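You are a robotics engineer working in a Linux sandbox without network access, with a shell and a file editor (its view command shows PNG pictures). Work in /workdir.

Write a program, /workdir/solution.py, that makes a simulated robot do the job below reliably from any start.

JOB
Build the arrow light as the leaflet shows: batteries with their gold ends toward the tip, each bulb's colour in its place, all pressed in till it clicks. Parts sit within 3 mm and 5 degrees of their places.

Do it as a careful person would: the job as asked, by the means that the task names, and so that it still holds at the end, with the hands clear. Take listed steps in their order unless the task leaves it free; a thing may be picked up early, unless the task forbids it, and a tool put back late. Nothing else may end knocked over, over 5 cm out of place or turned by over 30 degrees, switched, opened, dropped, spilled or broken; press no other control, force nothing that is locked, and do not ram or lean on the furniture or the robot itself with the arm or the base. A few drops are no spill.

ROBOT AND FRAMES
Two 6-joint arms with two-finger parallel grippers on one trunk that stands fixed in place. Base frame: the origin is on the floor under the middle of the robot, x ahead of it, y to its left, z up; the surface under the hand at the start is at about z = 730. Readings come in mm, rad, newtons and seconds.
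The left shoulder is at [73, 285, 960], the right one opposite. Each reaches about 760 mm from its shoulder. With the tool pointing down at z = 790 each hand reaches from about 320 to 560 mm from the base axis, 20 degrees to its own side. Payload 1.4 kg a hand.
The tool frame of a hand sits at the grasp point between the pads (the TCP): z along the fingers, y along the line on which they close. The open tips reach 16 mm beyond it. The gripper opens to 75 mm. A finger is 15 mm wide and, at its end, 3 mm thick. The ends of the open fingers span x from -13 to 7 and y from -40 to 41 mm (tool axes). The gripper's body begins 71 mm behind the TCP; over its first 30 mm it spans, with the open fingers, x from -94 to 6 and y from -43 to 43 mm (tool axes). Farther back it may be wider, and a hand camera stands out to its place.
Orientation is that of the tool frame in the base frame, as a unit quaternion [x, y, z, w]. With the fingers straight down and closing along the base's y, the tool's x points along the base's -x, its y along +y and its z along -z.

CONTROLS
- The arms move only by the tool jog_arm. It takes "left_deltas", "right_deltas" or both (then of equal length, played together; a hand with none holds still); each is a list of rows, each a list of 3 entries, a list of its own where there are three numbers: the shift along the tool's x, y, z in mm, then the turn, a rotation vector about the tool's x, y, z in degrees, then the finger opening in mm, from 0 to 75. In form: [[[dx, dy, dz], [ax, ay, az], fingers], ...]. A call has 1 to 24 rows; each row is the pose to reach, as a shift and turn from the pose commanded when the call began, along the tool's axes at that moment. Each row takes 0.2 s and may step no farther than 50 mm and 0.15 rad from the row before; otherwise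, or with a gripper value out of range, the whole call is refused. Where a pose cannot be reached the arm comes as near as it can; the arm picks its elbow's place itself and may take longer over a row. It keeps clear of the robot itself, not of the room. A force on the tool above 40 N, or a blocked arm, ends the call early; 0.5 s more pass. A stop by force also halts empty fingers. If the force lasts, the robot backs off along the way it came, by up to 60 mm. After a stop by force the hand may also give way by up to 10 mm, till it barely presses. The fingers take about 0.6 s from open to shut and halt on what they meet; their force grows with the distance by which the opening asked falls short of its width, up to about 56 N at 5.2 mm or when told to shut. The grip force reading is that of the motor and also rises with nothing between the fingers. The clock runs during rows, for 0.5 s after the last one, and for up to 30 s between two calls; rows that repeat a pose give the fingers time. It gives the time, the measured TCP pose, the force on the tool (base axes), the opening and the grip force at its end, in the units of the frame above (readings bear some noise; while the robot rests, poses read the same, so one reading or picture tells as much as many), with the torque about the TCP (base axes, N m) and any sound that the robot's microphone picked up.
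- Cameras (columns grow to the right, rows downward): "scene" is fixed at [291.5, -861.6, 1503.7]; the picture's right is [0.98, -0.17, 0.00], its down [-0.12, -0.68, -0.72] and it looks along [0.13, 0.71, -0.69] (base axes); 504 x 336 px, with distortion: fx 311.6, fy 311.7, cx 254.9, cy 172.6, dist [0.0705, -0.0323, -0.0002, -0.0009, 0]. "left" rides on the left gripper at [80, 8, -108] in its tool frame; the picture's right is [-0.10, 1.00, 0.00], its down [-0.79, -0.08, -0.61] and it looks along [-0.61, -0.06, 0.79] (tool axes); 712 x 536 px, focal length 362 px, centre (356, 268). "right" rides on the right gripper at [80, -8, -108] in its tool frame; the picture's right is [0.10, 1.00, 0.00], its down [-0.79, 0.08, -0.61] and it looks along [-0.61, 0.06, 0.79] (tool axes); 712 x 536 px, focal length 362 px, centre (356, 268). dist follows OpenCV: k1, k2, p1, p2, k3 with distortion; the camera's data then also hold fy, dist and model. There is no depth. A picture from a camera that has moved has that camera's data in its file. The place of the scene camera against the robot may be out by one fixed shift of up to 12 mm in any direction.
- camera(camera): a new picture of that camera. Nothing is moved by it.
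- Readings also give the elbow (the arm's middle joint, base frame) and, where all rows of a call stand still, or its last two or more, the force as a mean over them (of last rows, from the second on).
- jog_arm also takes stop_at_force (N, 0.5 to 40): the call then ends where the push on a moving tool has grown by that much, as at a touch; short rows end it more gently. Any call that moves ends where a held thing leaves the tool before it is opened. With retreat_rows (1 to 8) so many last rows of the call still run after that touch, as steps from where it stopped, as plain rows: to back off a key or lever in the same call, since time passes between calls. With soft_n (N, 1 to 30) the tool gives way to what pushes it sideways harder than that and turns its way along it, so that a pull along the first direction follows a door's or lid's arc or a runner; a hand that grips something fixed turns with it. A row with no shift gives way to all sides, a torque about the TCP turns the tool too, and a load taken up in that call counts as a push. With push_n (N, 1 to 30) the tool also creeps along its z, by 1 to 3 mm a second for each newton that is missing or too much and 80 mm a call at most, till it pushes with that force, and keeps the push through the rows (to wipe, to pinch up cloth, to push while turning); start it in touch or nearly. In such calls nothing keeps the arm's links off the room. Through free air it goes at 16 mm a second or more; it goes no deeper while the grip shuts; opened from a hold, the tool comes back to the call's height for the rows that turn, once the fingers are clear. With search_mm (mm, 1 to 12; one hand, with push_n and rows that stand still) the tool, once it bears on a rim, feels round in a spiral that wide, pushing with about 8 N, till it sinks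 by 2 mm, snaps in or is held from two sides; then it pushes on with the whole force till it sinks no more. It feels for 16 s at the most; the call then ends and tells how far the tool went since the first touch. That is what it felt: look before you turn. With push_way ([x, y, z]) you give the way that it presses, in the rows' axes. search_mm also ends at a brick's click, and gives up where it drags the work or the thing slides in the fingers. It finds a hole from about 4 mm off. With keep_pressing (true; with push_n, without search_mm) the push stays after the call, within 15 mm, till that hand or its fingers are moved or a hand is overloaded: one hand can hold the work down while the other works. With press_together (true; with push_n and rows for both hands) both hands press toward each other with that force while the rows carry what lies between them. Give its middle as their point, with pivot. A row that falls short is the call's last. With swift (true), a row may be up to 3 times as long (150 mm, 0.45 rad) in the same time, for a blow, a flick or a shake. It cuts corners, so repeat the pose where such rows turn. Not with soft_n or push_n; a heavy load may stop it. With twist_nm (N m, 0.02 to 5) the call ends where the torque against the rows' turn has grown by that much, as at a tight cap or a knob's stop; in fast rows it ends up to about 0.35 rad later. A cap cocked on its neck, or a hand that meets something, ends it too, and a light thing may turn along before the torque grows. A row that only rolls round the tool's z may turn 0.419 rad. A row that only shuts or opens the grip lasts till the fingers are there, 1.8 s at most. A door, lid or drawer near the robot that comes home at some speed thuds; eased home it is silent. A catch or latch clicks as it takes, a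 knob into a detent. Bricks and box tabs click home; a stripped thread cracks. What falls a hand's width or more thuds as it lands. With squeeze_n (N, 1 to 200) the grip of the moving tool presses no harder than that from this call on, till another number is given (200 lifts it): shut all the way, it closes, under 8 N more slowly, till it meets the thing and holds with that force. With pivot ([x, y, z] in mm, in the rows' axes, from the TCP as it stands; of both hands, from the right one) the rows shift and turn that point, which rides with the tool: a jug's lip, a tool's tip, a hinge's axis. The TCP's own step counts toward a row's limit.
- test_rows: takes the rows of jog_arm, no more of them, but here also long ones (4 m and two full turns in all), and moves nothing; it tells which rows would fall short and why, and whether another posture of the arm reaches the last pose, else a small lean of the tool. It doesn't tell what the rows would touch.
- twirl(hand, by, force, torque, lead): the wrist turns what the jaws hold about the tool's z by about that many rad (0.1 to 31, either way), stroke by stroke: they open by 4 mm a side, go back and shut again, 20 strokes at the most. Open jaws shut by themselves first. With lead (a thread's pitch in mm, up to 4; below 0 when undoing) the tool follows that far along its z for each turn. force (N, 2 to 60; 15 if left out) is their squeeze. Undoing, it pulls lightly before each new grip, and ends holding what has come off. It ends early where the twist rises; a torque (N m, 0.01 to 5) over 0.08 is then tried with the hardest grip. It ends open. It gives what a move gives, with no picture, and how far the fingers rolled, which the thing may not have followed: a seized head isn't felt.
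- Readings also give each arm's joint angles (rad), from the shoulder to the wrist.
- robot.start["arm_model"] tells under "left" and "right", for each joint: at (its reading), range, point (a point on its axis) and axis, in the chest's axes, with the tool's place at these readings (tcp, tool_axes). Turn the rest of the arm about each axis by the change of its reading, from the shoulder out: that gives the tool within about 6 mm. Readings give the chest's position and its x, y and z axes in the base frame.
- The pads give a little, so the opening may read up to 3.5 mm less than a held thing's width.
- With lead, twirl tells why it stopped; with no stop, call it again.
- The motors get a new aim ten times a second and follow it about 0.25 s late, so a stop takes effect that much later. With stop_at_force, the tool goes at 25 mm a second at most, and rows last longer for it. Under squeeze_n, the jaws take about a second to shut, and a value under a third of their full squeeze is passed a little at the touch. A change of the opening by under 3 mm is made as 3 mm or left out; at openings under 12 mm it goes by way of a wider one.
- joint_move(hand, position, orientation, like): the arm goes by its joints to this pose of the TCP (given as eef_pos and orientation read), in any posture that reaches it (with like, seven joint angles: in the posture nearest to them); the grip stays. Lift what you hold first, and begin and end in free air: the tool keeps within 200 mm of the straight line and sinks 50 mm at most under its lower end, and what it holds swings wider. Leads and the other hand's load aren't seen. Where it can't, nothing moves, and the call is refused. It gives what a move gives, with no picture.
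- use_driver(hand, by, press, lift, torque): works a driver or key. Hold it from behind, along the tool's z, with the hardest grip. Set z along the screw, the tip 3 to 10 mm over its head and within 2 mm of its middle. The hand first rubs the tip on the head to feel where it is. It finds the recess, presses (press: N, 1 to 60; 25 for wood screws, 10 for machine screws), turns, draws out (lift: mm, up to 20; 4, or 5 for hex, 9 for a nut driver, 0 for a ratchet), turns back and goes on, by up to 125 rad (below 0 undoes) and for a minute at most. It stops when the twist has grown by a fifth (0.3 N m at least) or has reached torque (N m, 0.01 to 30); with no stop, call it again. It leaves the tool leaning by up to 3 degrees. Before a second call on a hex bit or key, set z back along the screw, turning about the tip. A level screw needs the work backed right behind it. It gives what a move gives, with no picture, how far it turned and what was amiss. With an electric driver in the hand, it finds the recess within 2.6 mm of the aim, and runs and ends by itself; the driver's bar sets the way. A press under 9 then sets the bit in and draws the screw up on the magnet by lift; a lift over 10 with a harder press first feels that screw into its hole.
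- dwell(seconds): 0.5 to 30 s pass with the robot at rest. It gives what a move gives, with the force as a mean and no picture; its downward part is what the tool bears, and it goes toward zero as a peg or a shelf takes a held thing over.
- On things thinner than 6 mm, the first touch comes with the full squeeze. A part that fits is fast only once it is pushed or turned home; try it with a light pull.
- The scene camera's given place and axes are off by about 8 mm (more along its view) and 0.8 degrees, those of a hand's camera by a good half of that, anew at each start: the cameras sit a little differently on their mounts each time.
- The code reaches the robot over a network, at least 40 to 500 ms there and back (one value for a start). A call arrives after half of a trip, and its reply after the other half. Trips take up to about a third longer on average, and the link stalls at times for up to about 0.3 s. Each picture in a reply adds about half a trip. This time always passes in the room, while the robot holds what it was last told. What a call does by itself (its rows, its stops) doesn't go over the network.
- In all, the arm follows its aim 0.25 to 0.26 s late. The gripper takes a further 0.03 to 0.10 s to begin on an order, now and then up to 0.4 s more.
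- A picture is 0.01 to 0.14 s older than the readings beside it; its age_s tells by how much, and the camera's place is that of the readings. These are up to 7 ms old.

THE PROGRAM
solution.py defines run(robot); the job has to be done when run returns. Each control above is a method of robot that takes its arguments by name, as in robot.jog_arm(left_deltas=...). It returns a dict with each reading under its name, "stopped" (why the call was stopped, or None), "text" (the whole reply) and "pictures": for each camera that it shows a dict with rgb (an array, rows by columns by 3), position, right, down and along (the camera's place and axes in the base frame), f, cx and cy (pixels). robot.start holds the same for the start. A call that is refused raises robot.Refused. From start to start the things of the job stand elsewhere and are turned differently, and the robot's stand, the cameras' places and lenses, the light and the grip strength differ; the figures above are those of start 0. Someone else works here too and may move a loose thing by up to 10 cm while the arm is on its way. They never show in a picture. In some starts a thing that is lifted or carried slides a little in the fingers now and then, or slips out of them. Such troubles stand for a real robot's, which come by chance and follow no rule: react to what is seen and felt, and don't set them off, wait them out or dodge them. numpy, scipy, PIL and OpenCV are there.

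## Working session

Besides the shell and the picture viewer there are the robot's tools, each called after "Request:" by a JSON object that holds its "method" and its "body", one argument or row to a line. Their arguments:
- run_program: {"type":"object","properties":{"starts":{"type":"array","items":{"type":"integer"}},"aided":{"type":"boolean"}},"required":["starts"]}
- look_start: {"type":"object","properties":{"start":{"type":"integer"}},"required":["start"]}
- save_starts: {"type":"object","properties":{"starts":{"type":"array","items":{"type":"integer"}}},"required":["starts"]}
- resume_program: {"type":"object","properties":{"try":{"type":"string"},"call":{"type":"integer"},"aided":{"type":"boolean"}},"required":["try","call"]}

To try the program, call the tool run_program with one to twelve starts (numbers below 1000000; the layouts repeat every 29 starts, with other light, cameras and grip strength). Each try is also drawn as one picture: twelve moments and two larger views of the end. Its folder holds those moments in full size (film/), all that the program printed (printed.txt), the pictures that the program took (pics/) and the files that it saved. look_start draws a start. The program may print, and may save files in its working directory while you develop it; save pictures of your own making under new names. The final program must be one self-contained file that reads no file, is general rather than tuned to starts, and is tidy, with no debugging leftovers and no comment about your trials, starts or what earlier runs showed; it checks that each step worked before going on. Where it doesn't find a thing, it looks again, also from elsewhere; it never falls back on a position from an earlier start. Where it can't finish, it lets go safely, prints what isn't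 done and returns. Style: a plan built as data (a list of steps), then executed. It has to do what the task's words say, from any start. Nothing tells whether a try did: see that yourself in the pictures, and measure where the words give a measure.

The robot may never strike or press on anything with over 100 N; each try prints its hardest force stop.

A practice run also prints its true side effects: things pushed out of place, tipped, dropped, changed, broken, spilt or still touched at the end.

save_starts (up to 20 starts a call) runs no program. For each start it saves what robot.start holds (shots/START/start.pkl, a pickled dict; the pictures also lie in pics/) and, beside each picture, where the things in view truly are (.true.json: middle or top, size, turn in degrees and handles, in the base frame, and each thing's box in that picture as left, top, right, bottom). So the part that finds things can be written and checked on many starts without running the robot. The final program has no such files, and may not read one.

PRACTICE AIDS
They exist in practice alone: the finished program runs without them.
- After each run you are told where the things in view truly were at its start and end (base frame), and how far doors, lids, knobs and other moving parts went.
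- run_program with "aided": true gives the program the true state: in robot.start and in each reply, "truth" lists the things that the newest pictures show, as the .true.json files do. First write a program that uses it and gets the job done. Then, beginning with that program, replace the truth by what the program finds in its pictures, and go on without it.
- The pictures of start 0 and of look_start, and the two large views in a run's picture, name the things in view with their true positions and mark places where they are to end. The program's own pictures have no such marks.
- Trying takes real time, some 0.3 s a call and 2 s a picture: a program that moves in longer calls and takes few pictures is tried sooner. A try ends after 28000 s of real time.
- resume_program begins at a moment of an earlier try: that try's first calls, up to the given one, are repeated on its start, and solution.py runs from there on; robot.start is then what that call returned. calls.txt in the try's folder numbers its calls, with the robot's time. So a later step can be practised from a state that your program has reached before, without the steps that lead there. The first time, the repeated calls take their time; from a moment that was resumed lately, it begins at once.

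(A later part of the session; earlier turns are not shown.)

```bash
cd /workdir && cat src/arm.py src/plan.py
```

```text
# ---------------------------------------------------------------- moving an arm

STIFFNESS = np.array([80., 80, 80, 10, 10, 10])
LAG = np.array([7.5, 20, 14, 23, 16.5, 13]) / 1000
HAND = np.array([(x, s * y, z) for s in (-1, 1) for x, y, z in
                 [(0, 24, 16), (-96, 50, -68), (10, 66, -66), (-96, 60, -190), (78, 32, -80), (114, 32, -108), (100, 32, -140)]])
CLEAR = TABLE + 90
STAND_FRONT, STAND_UNDER, STAND_TOP, LEAFLET = 182., 815., 925., 680.
REST = {'left': pose(down(40), [230, 470, 960]), 'right': pose(down(-40), [230, -470, 960])}


class Failed(Exception):
    """A move or a step did not work out."""


class Lost(Failed):
    """A thing was not found anywhere on the table."""


def camera_pose(picture):
    axes = np.array([picture['right'], picture['down'], picture['along']]).T
    return pose(Rot.from_matrix(axes).as_matrix(), picture['position'])


def in_room(T, floor=TABLE - 20):
    """Whether the hand is above floor, off the robot's stand and short of the leaflet."""
    x, y, z = np.moveaxis(apply(T, HAND), -1, 0)
    return ((z > floor) & ((x > STAND_FRONT) | (z > STAND_TOP)) & ((x < LEAFLET) | (y < -200))).all(-1)


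class Arm:
    """Drives one soft arm by joint angles, leading each joint by the lag that friction causes."""

    def __init__(self, robot, hand, calibration):
        self.robot, self.hand, self.cal = robot, hand, calibration
        self.opening, self.aim, self.sure, self.clicks = 75., None, False, 0
        self.trim = np.array([np.zeros(6), np.zeros(6), [0, -.009, -.005, 0, 0, 0]])
        self.bear()
        self.take(robot.start)
        self.bracket = inv(fk(hand, self.q)) @ camera_pose(robot.start['pictures'][hand])

    def bear(self, points=(), weight=0., centre=(0, 0, 0)):
        """Notes what the hand carries, in the tool's frame."""
        self.bulk, self.burden = np.vstack([HAND, *points]), (weight, centre)

    def take(self, reply):
        self.reply = reply
        self.clicks += 'snap' in str(reply.get('heard'))
        read = pose(Rot.from_quat(reply[self.hand + '_orientation']).as_matrix(), reply[self.hand + '_eef_pos'])
        self.q = ik(self.hand, read)
        self.width, self.force = reply[self.hand + '_gripper_width'], np.array(reply[self.hand + '_ft_force'])

    def picture(self):
        """Takes a picture; its camera's place is also the freshest reading of the joints."""
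        picture = self.robot.camera(camera=self.hand)['pictures'][self.hand]
        self.q = ik(self.hand, camera_pose(picture) @ inv(self.bracket))
        return picture, self.q, self.width

    def at(self, q):
        return self.cal.tool(self.hand, q)

    @property
    def pose(self):
        return self.at(self.q)

    def joints(self, T):
        return self.cal.joints(self.hand, T)

    def margin(self, T):
        """How far the joints are from their limits, and the elbow from straight, with the tool at T."""
        q = self.joints(T)
        return np.minimum(np.minimum(q - LIM[:, 0], LIM[:, 1] - q).min(-1), q[..., 2] - .45)

    def sync(self, q=None):
        """Tells the arm an absolute aim, from which later rows count."""
        q = np.clip(self.q if q is None else q, LIM[:, 0] + .06, LIM[:, 1] - .06)
        T = fk(self.hand, q)
        try:
            self.take(self.robot.joint_move(hand=self.hand, position=T[:3, 3].tolist(), like=np.insert(q, 2, 0).tolist(),
                                            orientation=Rot.from_matrix(T[:3, :3]).as_quat().tolist()))
        except self.robot.Refused:
            self.aim = self.q if self.aim is None else self.aim
            return False
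        self.aim, self.sure = (self.q, False) if self.reply['stopped'] else (q, True)
        return self.sure

    def jog(self, steps, **options):
        """Sends rows of turns and shifts; gives why the arm did not get to their end, or None."""
        rows = [[s[3:].tolist(), np.degrees(s[:3]).tolist(), float(self.opening)] for s in steps]
        try:
            self.take(self.robot.jog_arm(**{self.hand + '_deltas': rows}, **options))
        except self.robot.Refused as refusal:
            return str(refusal)
        return self.reply['stopped'] or ('out of reach' if 'out of reach' in self.reply['text'] else None)

    def play(self, aims):
        """Goes through the joint aims; gives why the arm did not get to their end, or None."""
        path, last = [], self.aim
        for q in aims:
            q = np.clip(q, LIM[:, 0] + .055, LIM[:, 1] - .055)
            step = gap(fk(self.hand, last), fk(self.hand, q))
            n = int(max(np.linalg.norm(step[:3]) / .135, np.linalg.norm(step[3:]) / 44)) + 1
            path += [last + (q - last) * (i + 1) / n for i in range(n)]
            last = q
        while path:
            part, path = path[:24], path[24:]
            trouble = self.jog([gap(fk(self.hand, self.aim), fk(self.hand, q)) for q in part])
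            if trouble:
                self.aim, self.sure = self.q, False
                return trouble
            self.aim = part[-1]
        return None

    def lead(self, q, way):
        """How far each joint's aim has to be ahead of q as it moves that way (1, -1 or 0); friction grows with the load."""
        sag, lag = self.sag(q), LAG.copy()
        lag[1] *= np.linalg.norm(fk(self.hand, q)[:2, 3] - [60, 300 * SIDE[self.hand]]) / 350
        return sag + way * (lag + .55 * np.abs(sag)) + self.trim[way, range(6)]

    def follow(self, path, hold=1):
        """Follows joint angles, each joint led in the way that it moves."""
        aims, last, way = [], self.q, np.zeros(6, int)
        for q in path:
            moving = np.abs(q - last) > .0015
            way, last = np.where(moving, np.sign(q - last), way).astype(int), np.where(moving, q, last)
            aims.append(q + self.lead(q, way))
        return self.play(aims + aims[-1:] * hold)

    def line(self, start, end, step):
        """Joint angles along the straight way between two poses of the tool."""
        d = gap(start, end)
        n = int(max(np.linalg.norm(d[3:]), np.linalg.norm(d[:3]) * 220) / step) + 1
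        way = np.array([nudge(start, d * (i + 1) / n) for i in range(n)])
        if self.margin(way).min() < -.1:
            raise Failed('out of reach')
        return list(self.joints(way))

    def move(self, T, step=20.):
        """Goes straight to T, step mm a row."""
        trouble = self.follow(self.line(self.pose, T, step), 2)
        if trouble:
            raise Failed(trouble)

    def reach(self, T, step):
        """Goes straight to T and makes up for a miss, learning from it, unless the hand bears on something."""
        for _ in range(3):
            start = self.q
            self.move(T, step)
            if self.force[2] > 3.5:
                return
            moved = np.where(np.abs(self.q - start) > .003, np.sign(self.q - start), 0).astype(int)
            self.trim[moved, range(6)] += .7 * np.clip(self.joints(T) - self.q, -.015, .015) * np.abs(moved)
            self.trim = np.clip(self.trim, -.016, .016)
            if np.linalg.norm((self.pose - T)[:3, 3]) < 2 + self.burden[0] / 3:
                return

    def above(self, q):
        """q, or the joint angles nearby at which the hand and its load clear all things."""
        T = self.at(q)
        x, _, z = apply(T, self.bulk).T
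        lack = (np.interp(x, [STAND_FRONT - 22, STAND_FRONT], [STAND_TOP, CLEAR]) - z).max()
        if lack <= 0:
            return q
        inward = unit([60 - T[0, 3], 300 * SIDE[self.hand] - T[1, 3], 0])
        choices = pose(T[:3, :3], T[:3, 3] + lack * UP + np.outer([0, 10, 20, 40, 60], inward))
        return self.joints(choices[np.minimum(self.margin(choices), .03).argmax()])

    def travel(self, T):
        """Goes up, across and down to T."""
        if self.margin(T) < .02:
            raise Failed('out of reach')
        if not self.sure:
            if self.aim is not None:
                self.play([self.above(self.q)])
            self.sync()
        goal = self.joints(T)
        a, b = self.above(self.q), self.above(goal)
        n = int(max(np.abs(b - a) / [.085, .1, .1, .12, .12, .12])) + 1
        rise = [] if a is self.q else self.line(self.pose, self.at(a), 25)
        fall = [] if b is goal else self.line(self.at(b), T, 20)
        trouble = self.follow(rise + [self.above(a + (b - a) * (i + 1) / n) for i in range(n)] + fall)
        if trouble == 'out of reach' and self.sync(b):
            trouble = self.follow(self.line(self.pose, T, 20))
        if trouble:
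            raise Failed(trouble)
        self.sync(self.aim)

    def grip(self, opening):
        self.opening = opening
        self.play([self.aim] * 4)

    def load(self, force, point, q):
        """The lead of the joints that pushes down with force at a point of the tool."""
        T, J = fk(self.hand, q + self.cal.offset(self.hand), True)
        return J.T @ np.r_[-UP, np.cross(T[:3, :3] @ point, -UP)] * force / 1000 / STIFFNESS

    def sag(self, q):
        """The lead that bears what the hand carries."""
        return -self.load(*self.burden, q)

    def press(self, T, point, force):
        """Presses down with a point of the tool, on the vertical through the pose T."""
        T = raised(T, self.pose[2, 3] - T[2, 3])
        q, lower = self.joints(T), self.joints(raised(T, -2))
        return self.play([q + self.load(force, point, q) + self.sag(q) + .8 * LAG * np.sign(lower - q)] * 3)

    def push(self, force, **search):
        """Lets the robot's own force control push down, and feel round for a hole if so told."""
        way = fk(self.hand, self.q + self.cal.offset(self.hand))[:3, :3].T @ -UP
        self.jog(np.zeros((3, 6)), push_n=force, push_way=way.tolist(), **search)
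        self.aim, self.sure = self.q, False

    def ease(self):
        """Stops pressing."""
        if self.sure:
            self.play([self.q + self.sag(self.q)] * 2)
        else:
            self.sync(self.q + self.sag(self.q))

    def viewpoint(self, target, distance, spin=None, unlike=None):
        """A tool pose from which the camera sees target ahead of the fingers.

        spin is the wanted turn of the hand, unlike a direction of view from which to keep away."""
        target = np.asarray(target, float)
        lean, roll, twist, far = combinations((-10, 0, 10, 20, 30, 40, 50), (-15, 0, 15), range(-90, 91, 30), (1, 1.25, 1.6))
        R = rz(heading(target[:2] - [60, 300 * SIDE[self.hand]])) @ ry(-lean) @ rx(roll) @ down(twist)
        sight = ry(-19)[:, 2]
        T = pinned(R, self.cal.mount(self.hand)[:3, 3] + np.outer(far * distance, sight), target)
        cost = 3 * np.arccos(-(R @ sight)[:, 2]) ** 2 + 4 * (far - 1) + .25 * np.abs(self.joints(T) - self.q).max(1)
        cost += 0 if spin is None else np.abs(twist - spin) / 30
        cost += 0 if unlike is None else 8 * np.maximum(0, .5 - np.arccos(np.minimum(1, R @ sight @ unlike)))
        cost[(self.margin(T) < .16) | ~in_room(T) | (apply(T, self.bulk)[..., 2].min(1) < CLEAR - 5)] = np.inf
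        if np.isinf(cost.min()):
            raise Failed('no place to look from')
        return T[cost.argmin()]
# ---------------------------------------------------------------- planning grasps and places

def box_faces(low, high, step):
    axes = [np.linspace(a, b, int((b - a) / step) + 2) for a, b in zip(low, high)]
    P = np.stack(np.meshgrid(*axes), -1).reshape(-1, 3)
    return P[((P == low) | (P == high)).any(1)]


def finger_points():
    """Points on one finger, whose inner face is at y = 0."""
    back, thick = np.array(FINGER_BACK + [(-45, -62)])[:0:-1], np.array(FINGER_THICK + [(30, -62)])[::-1]
    return np.array([(x, y, z) for z in (15.5, 13, 10, 6, 2, -3, -8, -14, -20, -28, -36, -44, -52, -60)
                     for x in np.linspace(np.interp(z, back[:, 1], back[:, 0]), 6.3, 5)
                     for y in (0, np.interp(z, thick[:, 1], thick[:, 0]))])


FINGER = finger_points()
PALM = np.vstack([box_faces((-97, -52, -130), (10, 52, -68), 14), box_faces((-20, -68, -100), (10, 68, -62), 14),
                  box_faces((70, -32, -125), (104, 32, -86), 14), HAND[HAND[:, 2] < 0]])


def hand_points(opening):
    finger = FINGER + [0, opening / 2, 0]
    return np.vstack([finger, finger * [1, -1, 1], PALM])


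class Ground:
    """The heights of things that lie on the table, given as (blocks, pose)."""

    CELL, CORNER, MARGINS = 1.5, np.array([60., -900.]), (0, 1.5, 3, 4.5, 6, 9, 15)

    def __init__(self, things):
        heights = np.full((600, 1200), TABLE, np.float32)
        blocks = [apply(T, block) for blocks, T in things for block in blocks]
        for X in sorted(blocks, key=lambda X: X[:, 2].max()):
            cells = np.round((X[:, :2] - self.CORNER)[:, ::-1] / self.CELL * 8).astype(np.int32)
            cv2.fillConvexPoly(heights, cv2.convexHull(cells), float(X[:, 2].max()), shift=3)
        sizes = [2 * round(margin / self.CELL) + 1 for margin in self.MARGINS]
        self.layers = np.array([cv2.dilate(heights, cv2.getStructuringElement(cv2.MORPH_ELLIPSE, (n, n))) for n in sizes])

    def heights(self, X):
        """For each margin, the greatest height within it of each point."""
        i = np.clip(np.round((np.asarray(X)[..., :2] - self.CORNER) / self.CELL).astype(int), 0, [599, 1199])
        return self.layers[:, i[..., 0], i[..., 1]]

    def room(self, X):
        """How far the points may stray sideways and still be above everything; -1 if they are not."""
        free = (X[:, 2] > self.heights(X) + 1).all(1).sum()
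        return self.MARGINS[free - 1] if free else -1


Hold = namedtuple('Hold', 'point closing width opening depths skews rolls cost', defaults=((0,), (0,), 0))
Hold.__doc__ = """A way to hold a thing. point and closing are in its own frame; a thing that is round about its z
and held across has no closing. depths tell where on the fingers the point may lie."""
Grasp = namedtuple('Grasp', 'hold tool cost')
BULB_HOLDS = [Hold((0, 0, 0), None, 25.7, 38, (6, 8, 10), (0, -15, 15, -30, 30), (0, -10, 10, -20, 20)),
              Hold((0, 0, 0), None, 25.7, 32, (6, 8, 10), (0, -15, 15, -30, 30, -45, 45), (0, -10, 10, -20, 20), 4),
              Hold((0, 0, -9), UP, 47, 62, (8, 10, 12), cost=6)]
HOLDS = {
    'case': [Hold((-14.5, v, 26), (0, 1, 0), 31.5, 41, (2, 5)) for v in (39.25, -39.25)],
    'face': [Hold((u, v, 13), (0, 1, 0), 3, 16, (10,), cost=abs(u + 10) / 15) for u in (-10, 5, -30, -55) for v in (53.5, -53.5)],
    'battery': [Hold((0, 0, u), None, 14, opening, (9.5, 11, 12.5), (0, -10, 10), (0, -8, 8), abs(u) / 3 + (27 - opening) / 1.5)
                for opening in (27, 21) for u in (0, -14, 14)] + [Hold((0, 0, 0), UP, 50, 64, (8, 10, 12), cost=4)],
    'plaque': [Hold((u, 0, 0), (0, 1, 0), 28, 42, (10, 12, 14), (0, -8, 8), (0, -8, 8), abs(u) / 12) for u in (0, -18, 18, -36, 36)],
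    'knob': [Hold((0, 0, 0), None, 21, 34, (9, 11, 7))],
    **{kind: BULB_HOLDS for kind in COLOUR_CHANNEL}}
PAD_MIDDLE = -2.
LEANS = (-42, -38, -34, -28, -20, -10, -5, 0, 5, 10, 20, 28, 36, 44, 50)


def grasps(kind, P):
    """For each hold on a thing at P: the hold, the tool's poses and their costs."""
    for hold in HOLDS[kind]:
        standing = hold.closing is None and P[2, 2] > .8
        if hold.closing is UP and abs(P[2, 2]) > .5:
            continue
        y = np.array([0., 1, 0]) if standing else unit(np.cross(UP, P[:3, 2])) if hold.closing is None else P[:3, :3] @ hold.closing
        x = unit(np.cross(y, UP))
        flip, skew, lean, roll, depth = combinations(range(0, 360, 15 if standing else 180), (0,) if standing else hold.skews,
                                                     LEANS, (0,) if standing else hold.rolls, hold.depths)
        R = np.c_[x, y, np.cross(x, y)] @ down(flip + skew, lean, roll)
        tools = pinned(R, np.outer(depth, UP) + [PAD_MIDDLE, 0, 0], apply(P, hold.point))
        yield hold, tools, hold.cost + (skew / 15) ** 2 + (roll / 9) ** 2 + (lean / 32) ** 2 + np.abs(depth - hold.depths[0]) / 2


def pinched(kind, hold, G):
    """The thing's pose in the tool, G, once the pads have centred it and turned it flat to themselves."""
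    y, axis = np.array([0., 1, 0]), G[:3, 2]
    closing = unit(y - axis * axis[1]) if hold.closing is None else G[:3, :3] @ hold.closing
    R = G[:3, :3] if kind in GLOBES and hold.closing is None else onto(closing * np.sign(closing[1]), y) @ G[:3, :3]
    return pinned(R, hold.point, apply(G, hold.point) * [1, 0, 1])


def strain(arm, tools, rise=30):
    """A cost for the joints' nearness to their limits at and above the poses; infinite out of reach."""
    margin = np.minimum(arm.margin(tools), arm.margin(raised(tools, rise)))
    return np.where((margin > .09) & in_room(tools), 3 * np.clip(1 - margin / .4, 0, 1) ** 2, np.inf)


def feasible(arm, ground, tools, cost, opening, rise=30, least=1.5):
    """The poses that the arm reaches with room for its hand, as (cost, pose), about the cheapest first."""
    cost, points = cost + strain(arm, tools, rise), hand_points(opening)
    for i in np.argsort(cost)[:np.isfinite(cost).sum()]:
        room = ground.room(apply(tools[i], points))
        if room >= least:
            yield cost[i] + 6 / max(room, 1), tools[i]


def cheapest(options, among=25):
    """The cheapest of the first few options, which begin with their cost; None if there are none."""
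    return min(itertools.islice(options, among), key=lambda option: option[0], default=None)


def placings(kind, P, G):
    """The tool's poses, with their costs, that put a thing held as G at P or as good as."""
    spins = np.arange(0, 360, 6) if kind in ROUND else np.zeros(1)
    tools = P @ pose(rz(spins)) @ inv(G)
    return tools, 12 * tools[:, 2, 1] ** 2 + 4 * (1 + tools[:, 2, 2])


def suits(kind, G):
    """Whether a part that is held as G can go into its place."""
    x, y, z = -G[..., 0, 2], -G[..., 1, 2], -G[..., 2, 2]
    if kind == 'battery':
        return (np.abs(y) < .1) & (np.abs(z) < .22) & (np.abs(G[..., 0, 3] - PAD_MIDDLE) < 6)
    slant = np.degrees(np.arctan2(x, z))
    if kind in COLOUR_CHANNEL:
        return (np.abs(y) < .2) & (slant > 22) & (slant < 48)
    return (np.abs(y) < .2) & (np.abs(slant) < (50 if kind == 'knob' else 30))


def followed(grasp, before, part):
    """The grasp's tool pose, shifted and swung as the part has been since it was at before."""
    axis = 2 if part.kind in ROUND else 0
    swing = heading(part.T[:2, axis]) - heading(before[:2, axis]) if abs(before[2, axis]) < .8 else 0
    point = apply(inv(grasp.tool) @ before, grasp.hold.point)
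    return pinned(rz(swing) @ grasp.tool[:3, :3], point, apply(part.T, grasp.hold.point))


def carry_ways(P, Q, height):
    """Both ways round for a large flat thing from P to Q at that height; it turns where nothing is near."""
    first, last = heading(P[:2, 0]), heading(Q[:2, 0])
    short = (last - first + 180) % 360 - 180
    for swing in (short, short - 360 * np.sign(short)):
        a, b = ([np.clip(T[0, 3], 345, 520) if abs(swing) > 8 else T[0, 3], T[1, 3]] for T in (P, Q))
        keys = np.array([[*P[:2, 3], 0], [*a, 0], [*b, swing], [*Q[:2, 3], swing]])
        run = np.r_[0, np.cumsum(np.linalg.norm(np.diff(keys, axis=0) * [1, 1, 4], axis=1) + 1e-6)]
        x, y, yaw = (np.interp(np.linspace(0, run[-1], int(run[-1] / 22) + 2), run, key) for key in keys.T)
        yield pose(rz(first + yaw), np.c_[x, y, np.full(len(x), height)])


def reaches_along(arm, tools):
    """Whether the arm can follow the poses without a jump."""
    return arm.margin(tools).min() > .07 and np.abs(np.diff(arm.joints(tools), axis=0)).max() < .6
```

```bash
cd /workdir && cat src/shapes.py src/kin.py src/dev.py
```

```text
# ---------------------------------------------------------------- the kit (mm; x toward the arrow's tip)

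ARROW = np.array([[-142.5, -55], [27.5, -55], [27.5, -100], [142.5, 0], [27.5, 100], [27.5, 55], [-142.5, 55]])
SOCKETS = [(u, v) for u in (-114.5, -64.5, -14.5) for v in (33, -33)] + [(49.5, 52), (49.5, -52), (105.5, 0)]
CRADLES = [(-93.5, 0), (-35.5, 0)]
SHAFT = (52.5, 0)
PEGS = [(-99.5, 0), (-29.5, 0)]
HOLDERS = [(-110 + 55 * i, -80) for i in range(5)] + [(-82.5 + 55 * i, -28) for i in range(4)]
CASE_RIM, SOCKET_TOP, FACE_PLATE, FACE_RIM, BOARD_TOP, HOLDER_TOP = 34., 42., 4., 18., 9., 23.6


def oblong(at, half_x, half_y):
    return np.array(at) + np.array([[-1, -1], [1, -1], [1, 1], [-1, 1]]) * [half_x, half_y]


def add_sockets(shape):
    for at in SOCKETS:
        shape.circle(at, 6., SOCKET_TOP - .55, -1, GREY)
        shape.circle(at, 9.55, SOCKET_TOP, 1, GREY)
        shape.post(at, 9.5, 0, SOCKET_TOP - .6)


def add_face(shape, z):
    shape.wall(ARROW, 3, z, z + FACE_RIM)
    shape.prism(ARROW[[0, 1, 5, 6]], z, z + FACE_PLATE)
    shape.prism(ARROW[2:5], z, z + FACE_PLATE)
    shape.outline(ARROW, z + FACE_RIM, 1, TEAL)
    shape.outline(inset(ARROW, 3), z + FACE_RIM, -1, GREY)
    shape.outline(ARROW, z, 1, TEAL)


def case_shape():
    shape = Shape()
    shape.wall(ARROW, 3, 0, CASE_RIM)
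    shape.outline(ARROW, CASE_RIM, 0, GREY)
    shape.outline(inset(ARROW, 3), CASE_RIM, -1, GREY)
    shape.outline(ARROW, .8, -1, GREY)
    add_sockets(shape)
    shape.circle(SHAFT, 8, 38.3, 1, GREY)
    shape.post(SHAFT, 8, 0, 38)
    shape.blocks += [ring(3, 48, 8, SHAFT), at_height(ARROW[[0, 1, 5, 6]], 10)]
    shape.blocks += [at_height(oblong((u + du, dv), 3, 1.5), 21.4) for u, _ in CRADLES for du in (-13, 13) for dv in (-9.2, 9.2)]
    return shape


def face_shape():
    shape = Shape()
    add_face(shape, 0)
    for at in SOCKETS:
        shape.circle(at, 10.1, FACE_PLATE, -1, TEAL)
    shape.circle(SHAFT, 8.55, FACE_PLATE, -1, TEAL)
    return shape


def closed_shape():
    shape = Shape()
    add_face(shape, CASE_RIM)
    shape.wall(ARROW, 3, 0, CASE_RIM)
    shape.outline(ARROW, .8, -1, GREY)
    add_sockets(shape)
    return shape


def board_shape():
    shape = Shape()
    shape.outline(oblong((0, 0), 145, 110), BOARD_TOP, 1, YELLOW, 7.)
    for at in HOLDERS:
        shape.circle(at, 6.3, HOLDER_TOP, -1, GREY)
        shape.circle(at, 10.9, HOLDER_TOP, 0, GREY)
        shape.post(at, 10.9, 0, HOLDER_TOP - .2)
    shape.blocks += [at_height(oblong((0, 0), 145, 110), BOARD_TOP)] + [ring(3.5, 16, 8, (u, 30)) for u in (50, 120)]
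    shape.blocks += [at_height(oblong((u, 30), 16, 11), 20) for u in (-100, -25)]
    return shape


GLOBE = [(5.6, -14), (8.1, -12.9), (10.3, -11), (12, -7.4), (12.75, -4), (12.85, 0), (12.65, 4), (11.8, 7.4),
         (10.1, 10.2), (7.9, 12.3), (5, 13.7), (.5, 14.5)]
STEM = [(4.4, -32.5), (5.6, -31.3), (5.6, -14)]
BATTERY = [(7, -25), (7, 24)]
KNOB = [(10.55, -10), (10.55, 7), (9.7, 9.6)]
LETTERS = [(-34.5, -7.5, -34.5, 7.5, 1.6), (-21.9, -7.5, -18, 3, 1.55), (-10.4, -7.5, -14.2, 3, 1.55), (-5.05, -7.5, -5.05, 7.5, 1.6),
           (5.6, -7.5, 1.9, -1.8, 1.55), (9, 6.55, 21, 6.55, 1.25), (15.1, -7.5, 15.1, 5, 1.6), (29.4, -7.5, 29.4, -1.5, 1.6),
           (27.7, 2, 24.3, 7.3, 1.5), (31.1, 2, 34.5, 7.3, 1.5), (-32.5, 6.55, -27.5, 6.55, 1.25), (-3, 6.55, 2, 6.55, 1.25)]


def plaque_shape():
    shape = Shape()
    for s in (-1, 1):
        shape.line((-47, 14 * s, 7), (47, 14 * s, 7), (0, 0, 0), ANY, 4.)
        shape.line((52 * s, -9, 7), (52 * s, 9, 7), (0, 0, 0), ANY, 2.)
        for x0, y0, x1, y1, half in LETTERS:
            side = s * np.cross([0, 0, 1], unit([x1 - x0, y1 - y0, 0]))
            shape.line((x0, y0, 7) - half * side, (x1, y1, 7) - half * side, side, RED, 2.)
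    shape.blocks = [np.vstack([at_height(oblong((x, 0), 13, 14), z) for z in (-7, 7)]) for x in (-39, -13, 13, 39)]
    return shape


def knob_shape():
    top = Shape()
    top.circle((0, 0), 7.3, 10, 1, GREY, 24)
    top.post((0, 0), 9.7, -10, 9.9)
    return Body([(lathe(KNOB), GREY, -1)], edges=top)


COLOUR_CHANNEL = {'red': RED, 'yellow': YELLOW, 'blue': BLUE}
SHAPES = {'battery': Body([(lathe([(7, 10), BATTERY[1]]), YELLOW, 1), (lathe([BATTERY[0], (7, 10)]), BLUE, 1)], 10),
          'face': face_shape(), 'plaque': plaque_shape(), 'knob': knob_shape(),
          **{kind: Body([(lathe(GLOBE), channel, 1), (lathe(STEM), ANY, 0)], -14) for kind, channel in COLOUR_CHANNEL.items()}}
GLOBES = {kind: Body([(lathe(GLOBE), channel, 1)]) for kind, channel in COLOUR_CHANNEL.items()}
FACE_BOARD = [at_height(oblong((0, 0), 155, 115), BOARD_TOP), at_height(oblong((0, 0), 125, 50), 21)]
CASE_FOOT = at_height(np.vstack([a + np.outer(np.linspace(0, 1, 14), b - a) * size + a * (size - 1)
                                 for a, b in zip(ARROW, np.roll(ARROW, -1, 0)) for size in (1, .66, .33)]), 3)
ROUND = ('battery', 'knob', *COLOUR_CHANNEL)
LYING = {'battery': pose(ry(90), (0, 0, 7)), 'plaque': pose(p=(0, 0, 7)), 'knob': pose(p=(0, 0, 10)),
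         **{kind: pose(ry(75), (0, 0, 12.9)) for kind in COLOUR_CHANNEL}}
FEET = {'battery': [(0, 0, z) for z in (0, -12, 12, -23, 23)], 'knob': [(0, 0, 0)],
        'plaque': [(0, 0, 0)] + [(x, y, 0) for x in (-48, -24, 0, 24, 48) for y in (-11, 11)],
        **{kind: [(0, 0, z) for z in (0, -18, -24, -30)] for kind in COLOUR_CHANNEL}}
"""Builds the arrow light: case, batteries, face, knob, plaque and bulbs, in the leaflet's order.

Lengths are in mm. A pose is a 4x4 matrix in the base frame; many functions also take stacks of poses.
"""
import copy
import itertools
from collections import namedtuple

import cv2
import numpy as np
from scipy.spatial.transform import Rotation as Rot

# ---------------------------------------------------------------- poses and kinematics

UP = np.array([0., 0, 1])
SIDE = {'left': 1, 'right': -1}
LIM = np.array([[-2.583, 3.019], [-1.536, 2.059], [0.035, 3.054], [-1.536, 1.536], [0.035, 3.107], [-2.059, 2.059]])


def unit(v):
    v = np.asarray(v, float)
    return v / np.maximum(np.linalg.norm(v, axis=-1, keepdims=True), 1e-9)


def rotm(v):
    return cv2.Rodrigues(np.asarray(v, float).reshape(3, 1))[0]


def about(axis, degrees):
    angle, i, j = np.radians(degrees), (axis + 1) % 3, (axis + 2) % 3
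    R = np.zeros(np.shape(angle) + (3, 3))
    R[..., axis, axis], R[..., i, i], R[..., j, j] = 1, np.cos(angle), np.cos(angle)
    R[..., j, i], R[..., i, j] = np.sin(angle), -np.sin(angle)
    return R


def rx(degrees):
    return about(0, degrees)


def ry(degrees):
    return about(1, degrees)


def rz(degrees):
    return about(2, degrees)


def down(yaw=0, lean=0, roll=0):
    """The fingers point down and lean toward yaw; the camera is on the side away from yaw."""
    return rz(yaw) @ ry(180 - lean) @ rx(roll)


def onto(a, b):
    """The least turn that takes the direction a to b."""
    axis = np.cross(a, b)
    return rotm(unit(axis) * np.arctan2(np.linalg.norm(axis), np.dot(a, b)))


def heading(v):
    return np.degrees(np.arctan2(v[1], v[0]))


def pose(R=np.eye(3), p=(0, 0, 0)):
    T = np.zeros((np.shape(R)[:-2] or np.shape(p)[:-1]) + (4, 4))
    T[..., :3, :3], T[..., :3, 3], T[..., 3, 3] = R, p, 1
    return T


def turn(R, v):
    return (R @ np.asarray(v, float)[..., None])[..., 0]


def inv(T):
    R = np.swapaxes(T[..., :3, :3], -1, -2)
    return pose(R, -turn(R, T[..., :3, 3]))


def apply(T, X):
    X = np.asarray(X, float) @ np.swapaxes(T[..., :3, :3], -1, -2)
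    return X + (T[:3, 3] if T.ndim == 2 else T[..., None, :3, 3])


def raised(T, height):
    return pose(T[..., :3, :3], T[..., :3, 3] + height * UP)


def pinned(R, point, X):
    """The pose, turned by R, whose own point lies at X."""
    return pose(R, X - turn(R, point))


def nudge(T, x):
    """T after a small turn x[:3] and shift x[3:] in its own frame."""
    return T @ pose(rotm(x[:3]), x[3:])


def gap(T, U):
    """The small turn and shift in T's frame that lead from T to U."""
    D = inv(T) @ U
    return np.r_[Rot.from_matrix(D[:3, :3]).as_rotvec(), D[:3, 3]]


def combinations(*choices):
    """One array for each choice, together running through all their combinations."""
    return np.array(list(itertools.product(*choices)), float).T


def fk(hand, q, jacobian=False, stretch=(0, 0)):
    """The tool's pose at the joint angles q, with the upper arm and the forearm longer by stretch."""
    s = SIDE[hand]
    points = np.array([[x, 300. * s, z] for x, z in [(60, 919), (80, 960), (80, 1224), (20, 1469), (20, 1543), (20, 1543)]])
    points[2:] += stretch[0] * UP
    points[3:] += stretch[1] * unit([-60, 0, 245])
    axes = np.array([[0, 0, -s], [0, 1, 0], [0, 1, 0], [0, 1, 0], [-s, 0, 0], [0, 1, 0.]])
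    R, p, tool = np.eye(3), np.zeros(3), pose(rx(90 * s), points[5] + [44, -166.3 * s, 0])
    for point, axis, angle in zip(points, axes, q):
        point_now, axis_now = R @ point + p, R @ axis
        R = R @ rotm(axis * angle)
        p = point_now - R @ point
        point[:], axis[:] = point_now, axis_now
    T = pose(R, p) @ tool
    return (T, np.vstack([np.cross(axes, T[:3, 3] - points).T, axes.T])) if jacobian else T


def ik(hand, T, stretch=(0, 0)):
    """The joint angles, elbow up, that put the tool at T."""
    s, upper, fore = SIDE[hand], 264 + stretch[0], np.hypot(60, 245) + stretch[1]
    wrist = T[..., :3, 3] - T[..., :3, :3] @ [44, 0, 166.3] - [60, 300 * s, 960]
    swing = np.arctan2(wrist[..., 1], wrist[..., 0])
    R = rz(-np.degrees(swing)) @ T[..., :3, :3]
    pitch, bend = np.arctan2(R[..., 0, 2], R[..., 2, 2]) % (2 * np.pi), np.arccos(np.clip(-s * R[..., 1, 2], -1, 1))
    out, high = np.hypot(wrist[..., 0], wrist[..., 1]) - 20 - 74 * np.sin(pitch), wrist[..., 2] - 74 * np.cos(pitch)
    fold = np.arccos(np.clip((out ** 2 + high ** 2 - upper ** 2 - fore ** 2) / (2 * upper * fore), -1, 1))
    shoulder = np.arctan2(out, high) - np.arctan2(fore * np.sin(fold), upper + fore * np.cos(fold))
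    elbow = fold + np.arctan2(60, 245)
    x = turn(rx(s * np.degrees(bend)) @ ry(-np.degrees(pitch)), R[..., 0])
    return np.stack([-s * swing, shoulder, elbow, pitch - shoulder - elbow, bend, np.arctan2(-x[..., 2], x[..., 0])], -1)
import pickle, io, os, time, traceback
np.set_printoptions(precision=1, suppress=True, linewidth=200)
cv2.setNumThreads(1)
G_ = globals()
class Log:
    """Development wrapper that records every call."""
    def __init__(s, robot):
        s.r = robot; s.start = robot.start; s.Refused = robot.Refused; s.log = []; s.n = 0; s.truth = robot.start.get('truth'); s.clock = 0; s.views = []; s.f = open('trace.txt', 'w')
    def say(s, *a):
        print(f'{s.n:4d} {s.clock:5.0f}', *a, file=s.f, flush=True)
    def __getattr__(s, n):
        if n.startswith('__'): raise AttributeError(n)
        def f(**k):
            s.n += 1
            try: r = getattr(s.r, n)(**k)
            except s.Refused as e:
                s.say('   # REFUSED', n, str(e)[:150]); raise
            s.log.append((s.n, n, k, {a: b for a, b in r.items() if a != 'pictures'})); s.last = r; s.clock = r.get('clock', s.clock)
            if n == 'camera': s.truth = r.get('truth')
            for line in r['text'].split('\n'):
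                if (':' not in line[:45] and 'allow a turn' not in line and line != 'taken') or any(w in line for w in ('sound', 'click', 'heard', 'thud')): s.say('   #', line[:200])
            if r.get('stopped'): s.say('   # STOP', r['stopped'][:200])
            return r
        return f
    def save(s):
        pickle.dump((s.log, s.views), open('log.pkl', 'wb'))
def named():
    d = {k: v for k, v in G_.items() if isinstance(v, type) and v.__module__ == Job.__module__}
    d.update(UP=UP, CLOSED=CLOSED); d.update({f'P{i}': s for i, s in enumerate(PLAN)}); d.update({f'H{k}{i}': h for k in HOLDS for i, h in enumerate(HOLDS[k])})
    d.update({'L' + k: v[0] for k, v in LARGE.items()})
    return d
def dump(job, robot, path):
    ids = {id(v): k for k, v in named().items()}; ids[id(robot)] = 'robot'
    class P(pickle.Pickler):
        def persistent_id(s, o): return ids.get(id(o))
    for a in job.arms.values(): a.reply = None
    P(open(path, 'wb')).dump((robot.n, job))
def restore(path, robot):
    d = named(); d['robot'] = robot
    class U(pickle.Unpickler):
        def persistent_load(s, k): return d[k]
    n, job = U(open(path, 'rb')).load()
    if robot is not None: robot.n = n
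    job.working_poses = working_poses()
    return job
def f3(C): return f'({C[0,3]:.1f},{C[1,3]:.1f},{heading(C[:2,0]):.1f})'
def fp(p): return f'{p.kind} {p.place} ax{p.T[:3, 2 if p.kind in ROUND else 0].round(2).tolist()} flat={p.flat} s{p.score:.0f}'
def ft(T): return f'{T[:3,3]} lean{np.degrees(np.arcsin(-T[2,0])):.0f} roll{np.degrees(np.arcsin(T[2,1])):.0f} yaw{heading(-T[:2,0]):.0f}'
def fg(h): return f'{h.G[:3,3]} z{h.G[:3,2].round(2).tolist()} x{h.G[:3,0].round(2).tolist()}'
KEY = {'battery': 'battery', 'plaque': 'plaque', 'knob': 'knob', 'face': 'teal', 'case': 'light case', 'red': 'red push', 'yellow': 'yellow push', 'blue': 'blue push'}
def terr(R, kind, T):
    X = apply(T, [0, 0, {'face': 9, 'case': 24}.get(kind, -9 * (kind in GLOBES))])
    c = [t for t in R.truth or [] if KEY[kind] in t['name']]
    if not c: return ''
    t = min(c, key=lambda t: np.linalg.norm(X - t['centre']))
    return f'err{X - t["centre"]}' + (f' dyaw{(heading(T[:2,0]) - t["yaw"] + 180) % 360 - 180:.1f}' if kind not in ROUND and 'yaw' in t else '')
def instrument(R):
    def wrap(cls, name, after=None, before=None):
        old = getattr(cls, name)
        def new(s, *a, **k):
            if before: R.say(name, before(s, *a, **k))
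            r = old(s, *a, **k)
            if after: R.say(name, after(s, r, *a, **k))
            return r
        setattr(cls, name, new)
    def looked(s, v):
        R.views.append(dict(n=R.n, hand=v.hand, q=v.q, camera=v.camera, tool=v.tool, white=s.sight.white[v.hand], width=s.arm.width, mount=s.cal.mount(v.hand), found=set(v.found), truth=R.truth,
                            things={k: s.cal.thing(k) for k in s.cal.height}, held=s.held and (s.held.part.kind, s.held.G), closed=s.sight.closed))
        return f'{v.hand[0]} {sorted(v.found)} ' + (f3(s.case) + ' ' + terr(R, 'case', s.case) if 'case' in v.found else '')
    wrap(Job, 'look', looked)
    wrap(Job, 'survey', lambda s, r: f'{ {k: f3(s.cal.thing(k)) for k in s.cal.height} }\n' + '\n'.join('        ' + fp(p) for p in s.loose))
    wrap(Job, 'inspect', lambda s, r, p: f'{fp(r)} {terr(R, r.kind, r.T)}' if r else f'NONE at {fp(p)}')
    wrap(Job, 'close_on', lambda s, r, p, g: f'width {s.arm.width:.1f} G {fg(s.held)}', lambda s, p, g: f'{s.arm.hand} {fp(p)} {terr(R, p.kind, p.T)} tool {ft(g.tool)} cost {g.cost:.1f} hold {g.hold.point} {g.hold.width}')
    wrap(Job, 'feel', lambda s, r, v: f'w{s.arm.width:.1f} {fg(s.held)} {terr(R, s.held.part.kind, v.tool @ s.held.G)}')
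    wrap(Job, 'move_case', None, lambda s, g: f'{f3(s.case)} -> {f3(g)}')
    wrap(Job, 'set_aside', lambda s, r, *a: fp(s.loose[-1]), lambda s, *a: '')
    wrap(Job, 'lower', lambda s, r, st, t: f'{r} h{s.height_over(t):.1f} off{(s.arm.pose - t)[:2, 3]}', lambda s, st, t: ft(t))
    wrap(Job, 'height_over', lambda s, r, t: f'{r:.1f} F{s.arm.force}')
    wrap(Job, 'shows', lambda s, r, v, st: f'{r} {terr(R, st.kind, s.case @ st.seat)}')
    wrap(Job, 'press_home', lambda s, r, st, h: f'clicked {st in s.clicked}', lambda s, st, h: f'hard {h}')
    wrap(Job, 'recover', None, lambda s: f'held {bool(s.held)} width {s.arm.width:.1f}')
    wrap(Job, 'drop_it', None, lambda s: '')
    wrap(Job, 'find_case', None, lambda s: '')
    wrap(Arm, 'reach', lambda s, r, T, st: f'{(s.pose - T)[:3, 3]} F{s.force[2]:.1f}')
    wrap(Arm, 'push', None, lambda s, *a, **k: f'{a} {k}')
    old = Job.attempt
    def attempt(s, step):
        try: return old(s, step)
        except Failed as e:
            R.say('FAILED', e, [f'{f.name}:{f.lineno}' for f in traceback.extract_tb(e.__traceback__)][1:]); raise
    Job.attempt = attempt
def run(robot):
    R = Log(robot); instrument(R); cfg = {}
    if os.path.exists('/workdir/cfg.py'): exec(open('/workdir/cfg.py').read(), cfg)
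    first, last = 0, cfg.get('last', 99)
    if cfg.get('resume') and robot.start['clock'] > 1:
        job = restore(cfg['resume'], R); first = int(cfg['resume'].split('/c')[-1].split('.')[0])
        for a in job.arms.values(): a.sure = False; a.take(robot.start)
    else: job = Job(R)
    try:
        for i, step in list(enumerate(PLAN))[first:last + 1]:
            dump(job, R, f'c{i}.pkl'); R.say(f'======== {i} {step.name} cpu {time.process_time():.0f}')
            ok = job.do(step); R.save()
            if not ok: print('GAVE UP', step.name); break
        else: dump(job, R, f'c{i + 1}.pkl')
        job.finish(); print('clicked', len(job.clicked), 'clock', R.clock, 'cpu', round(time.process_time()))
    except Exception:
        R.say(traceback.format_exc()); print(traceback.format_exc()[-600:])
    finally: R.save()
```

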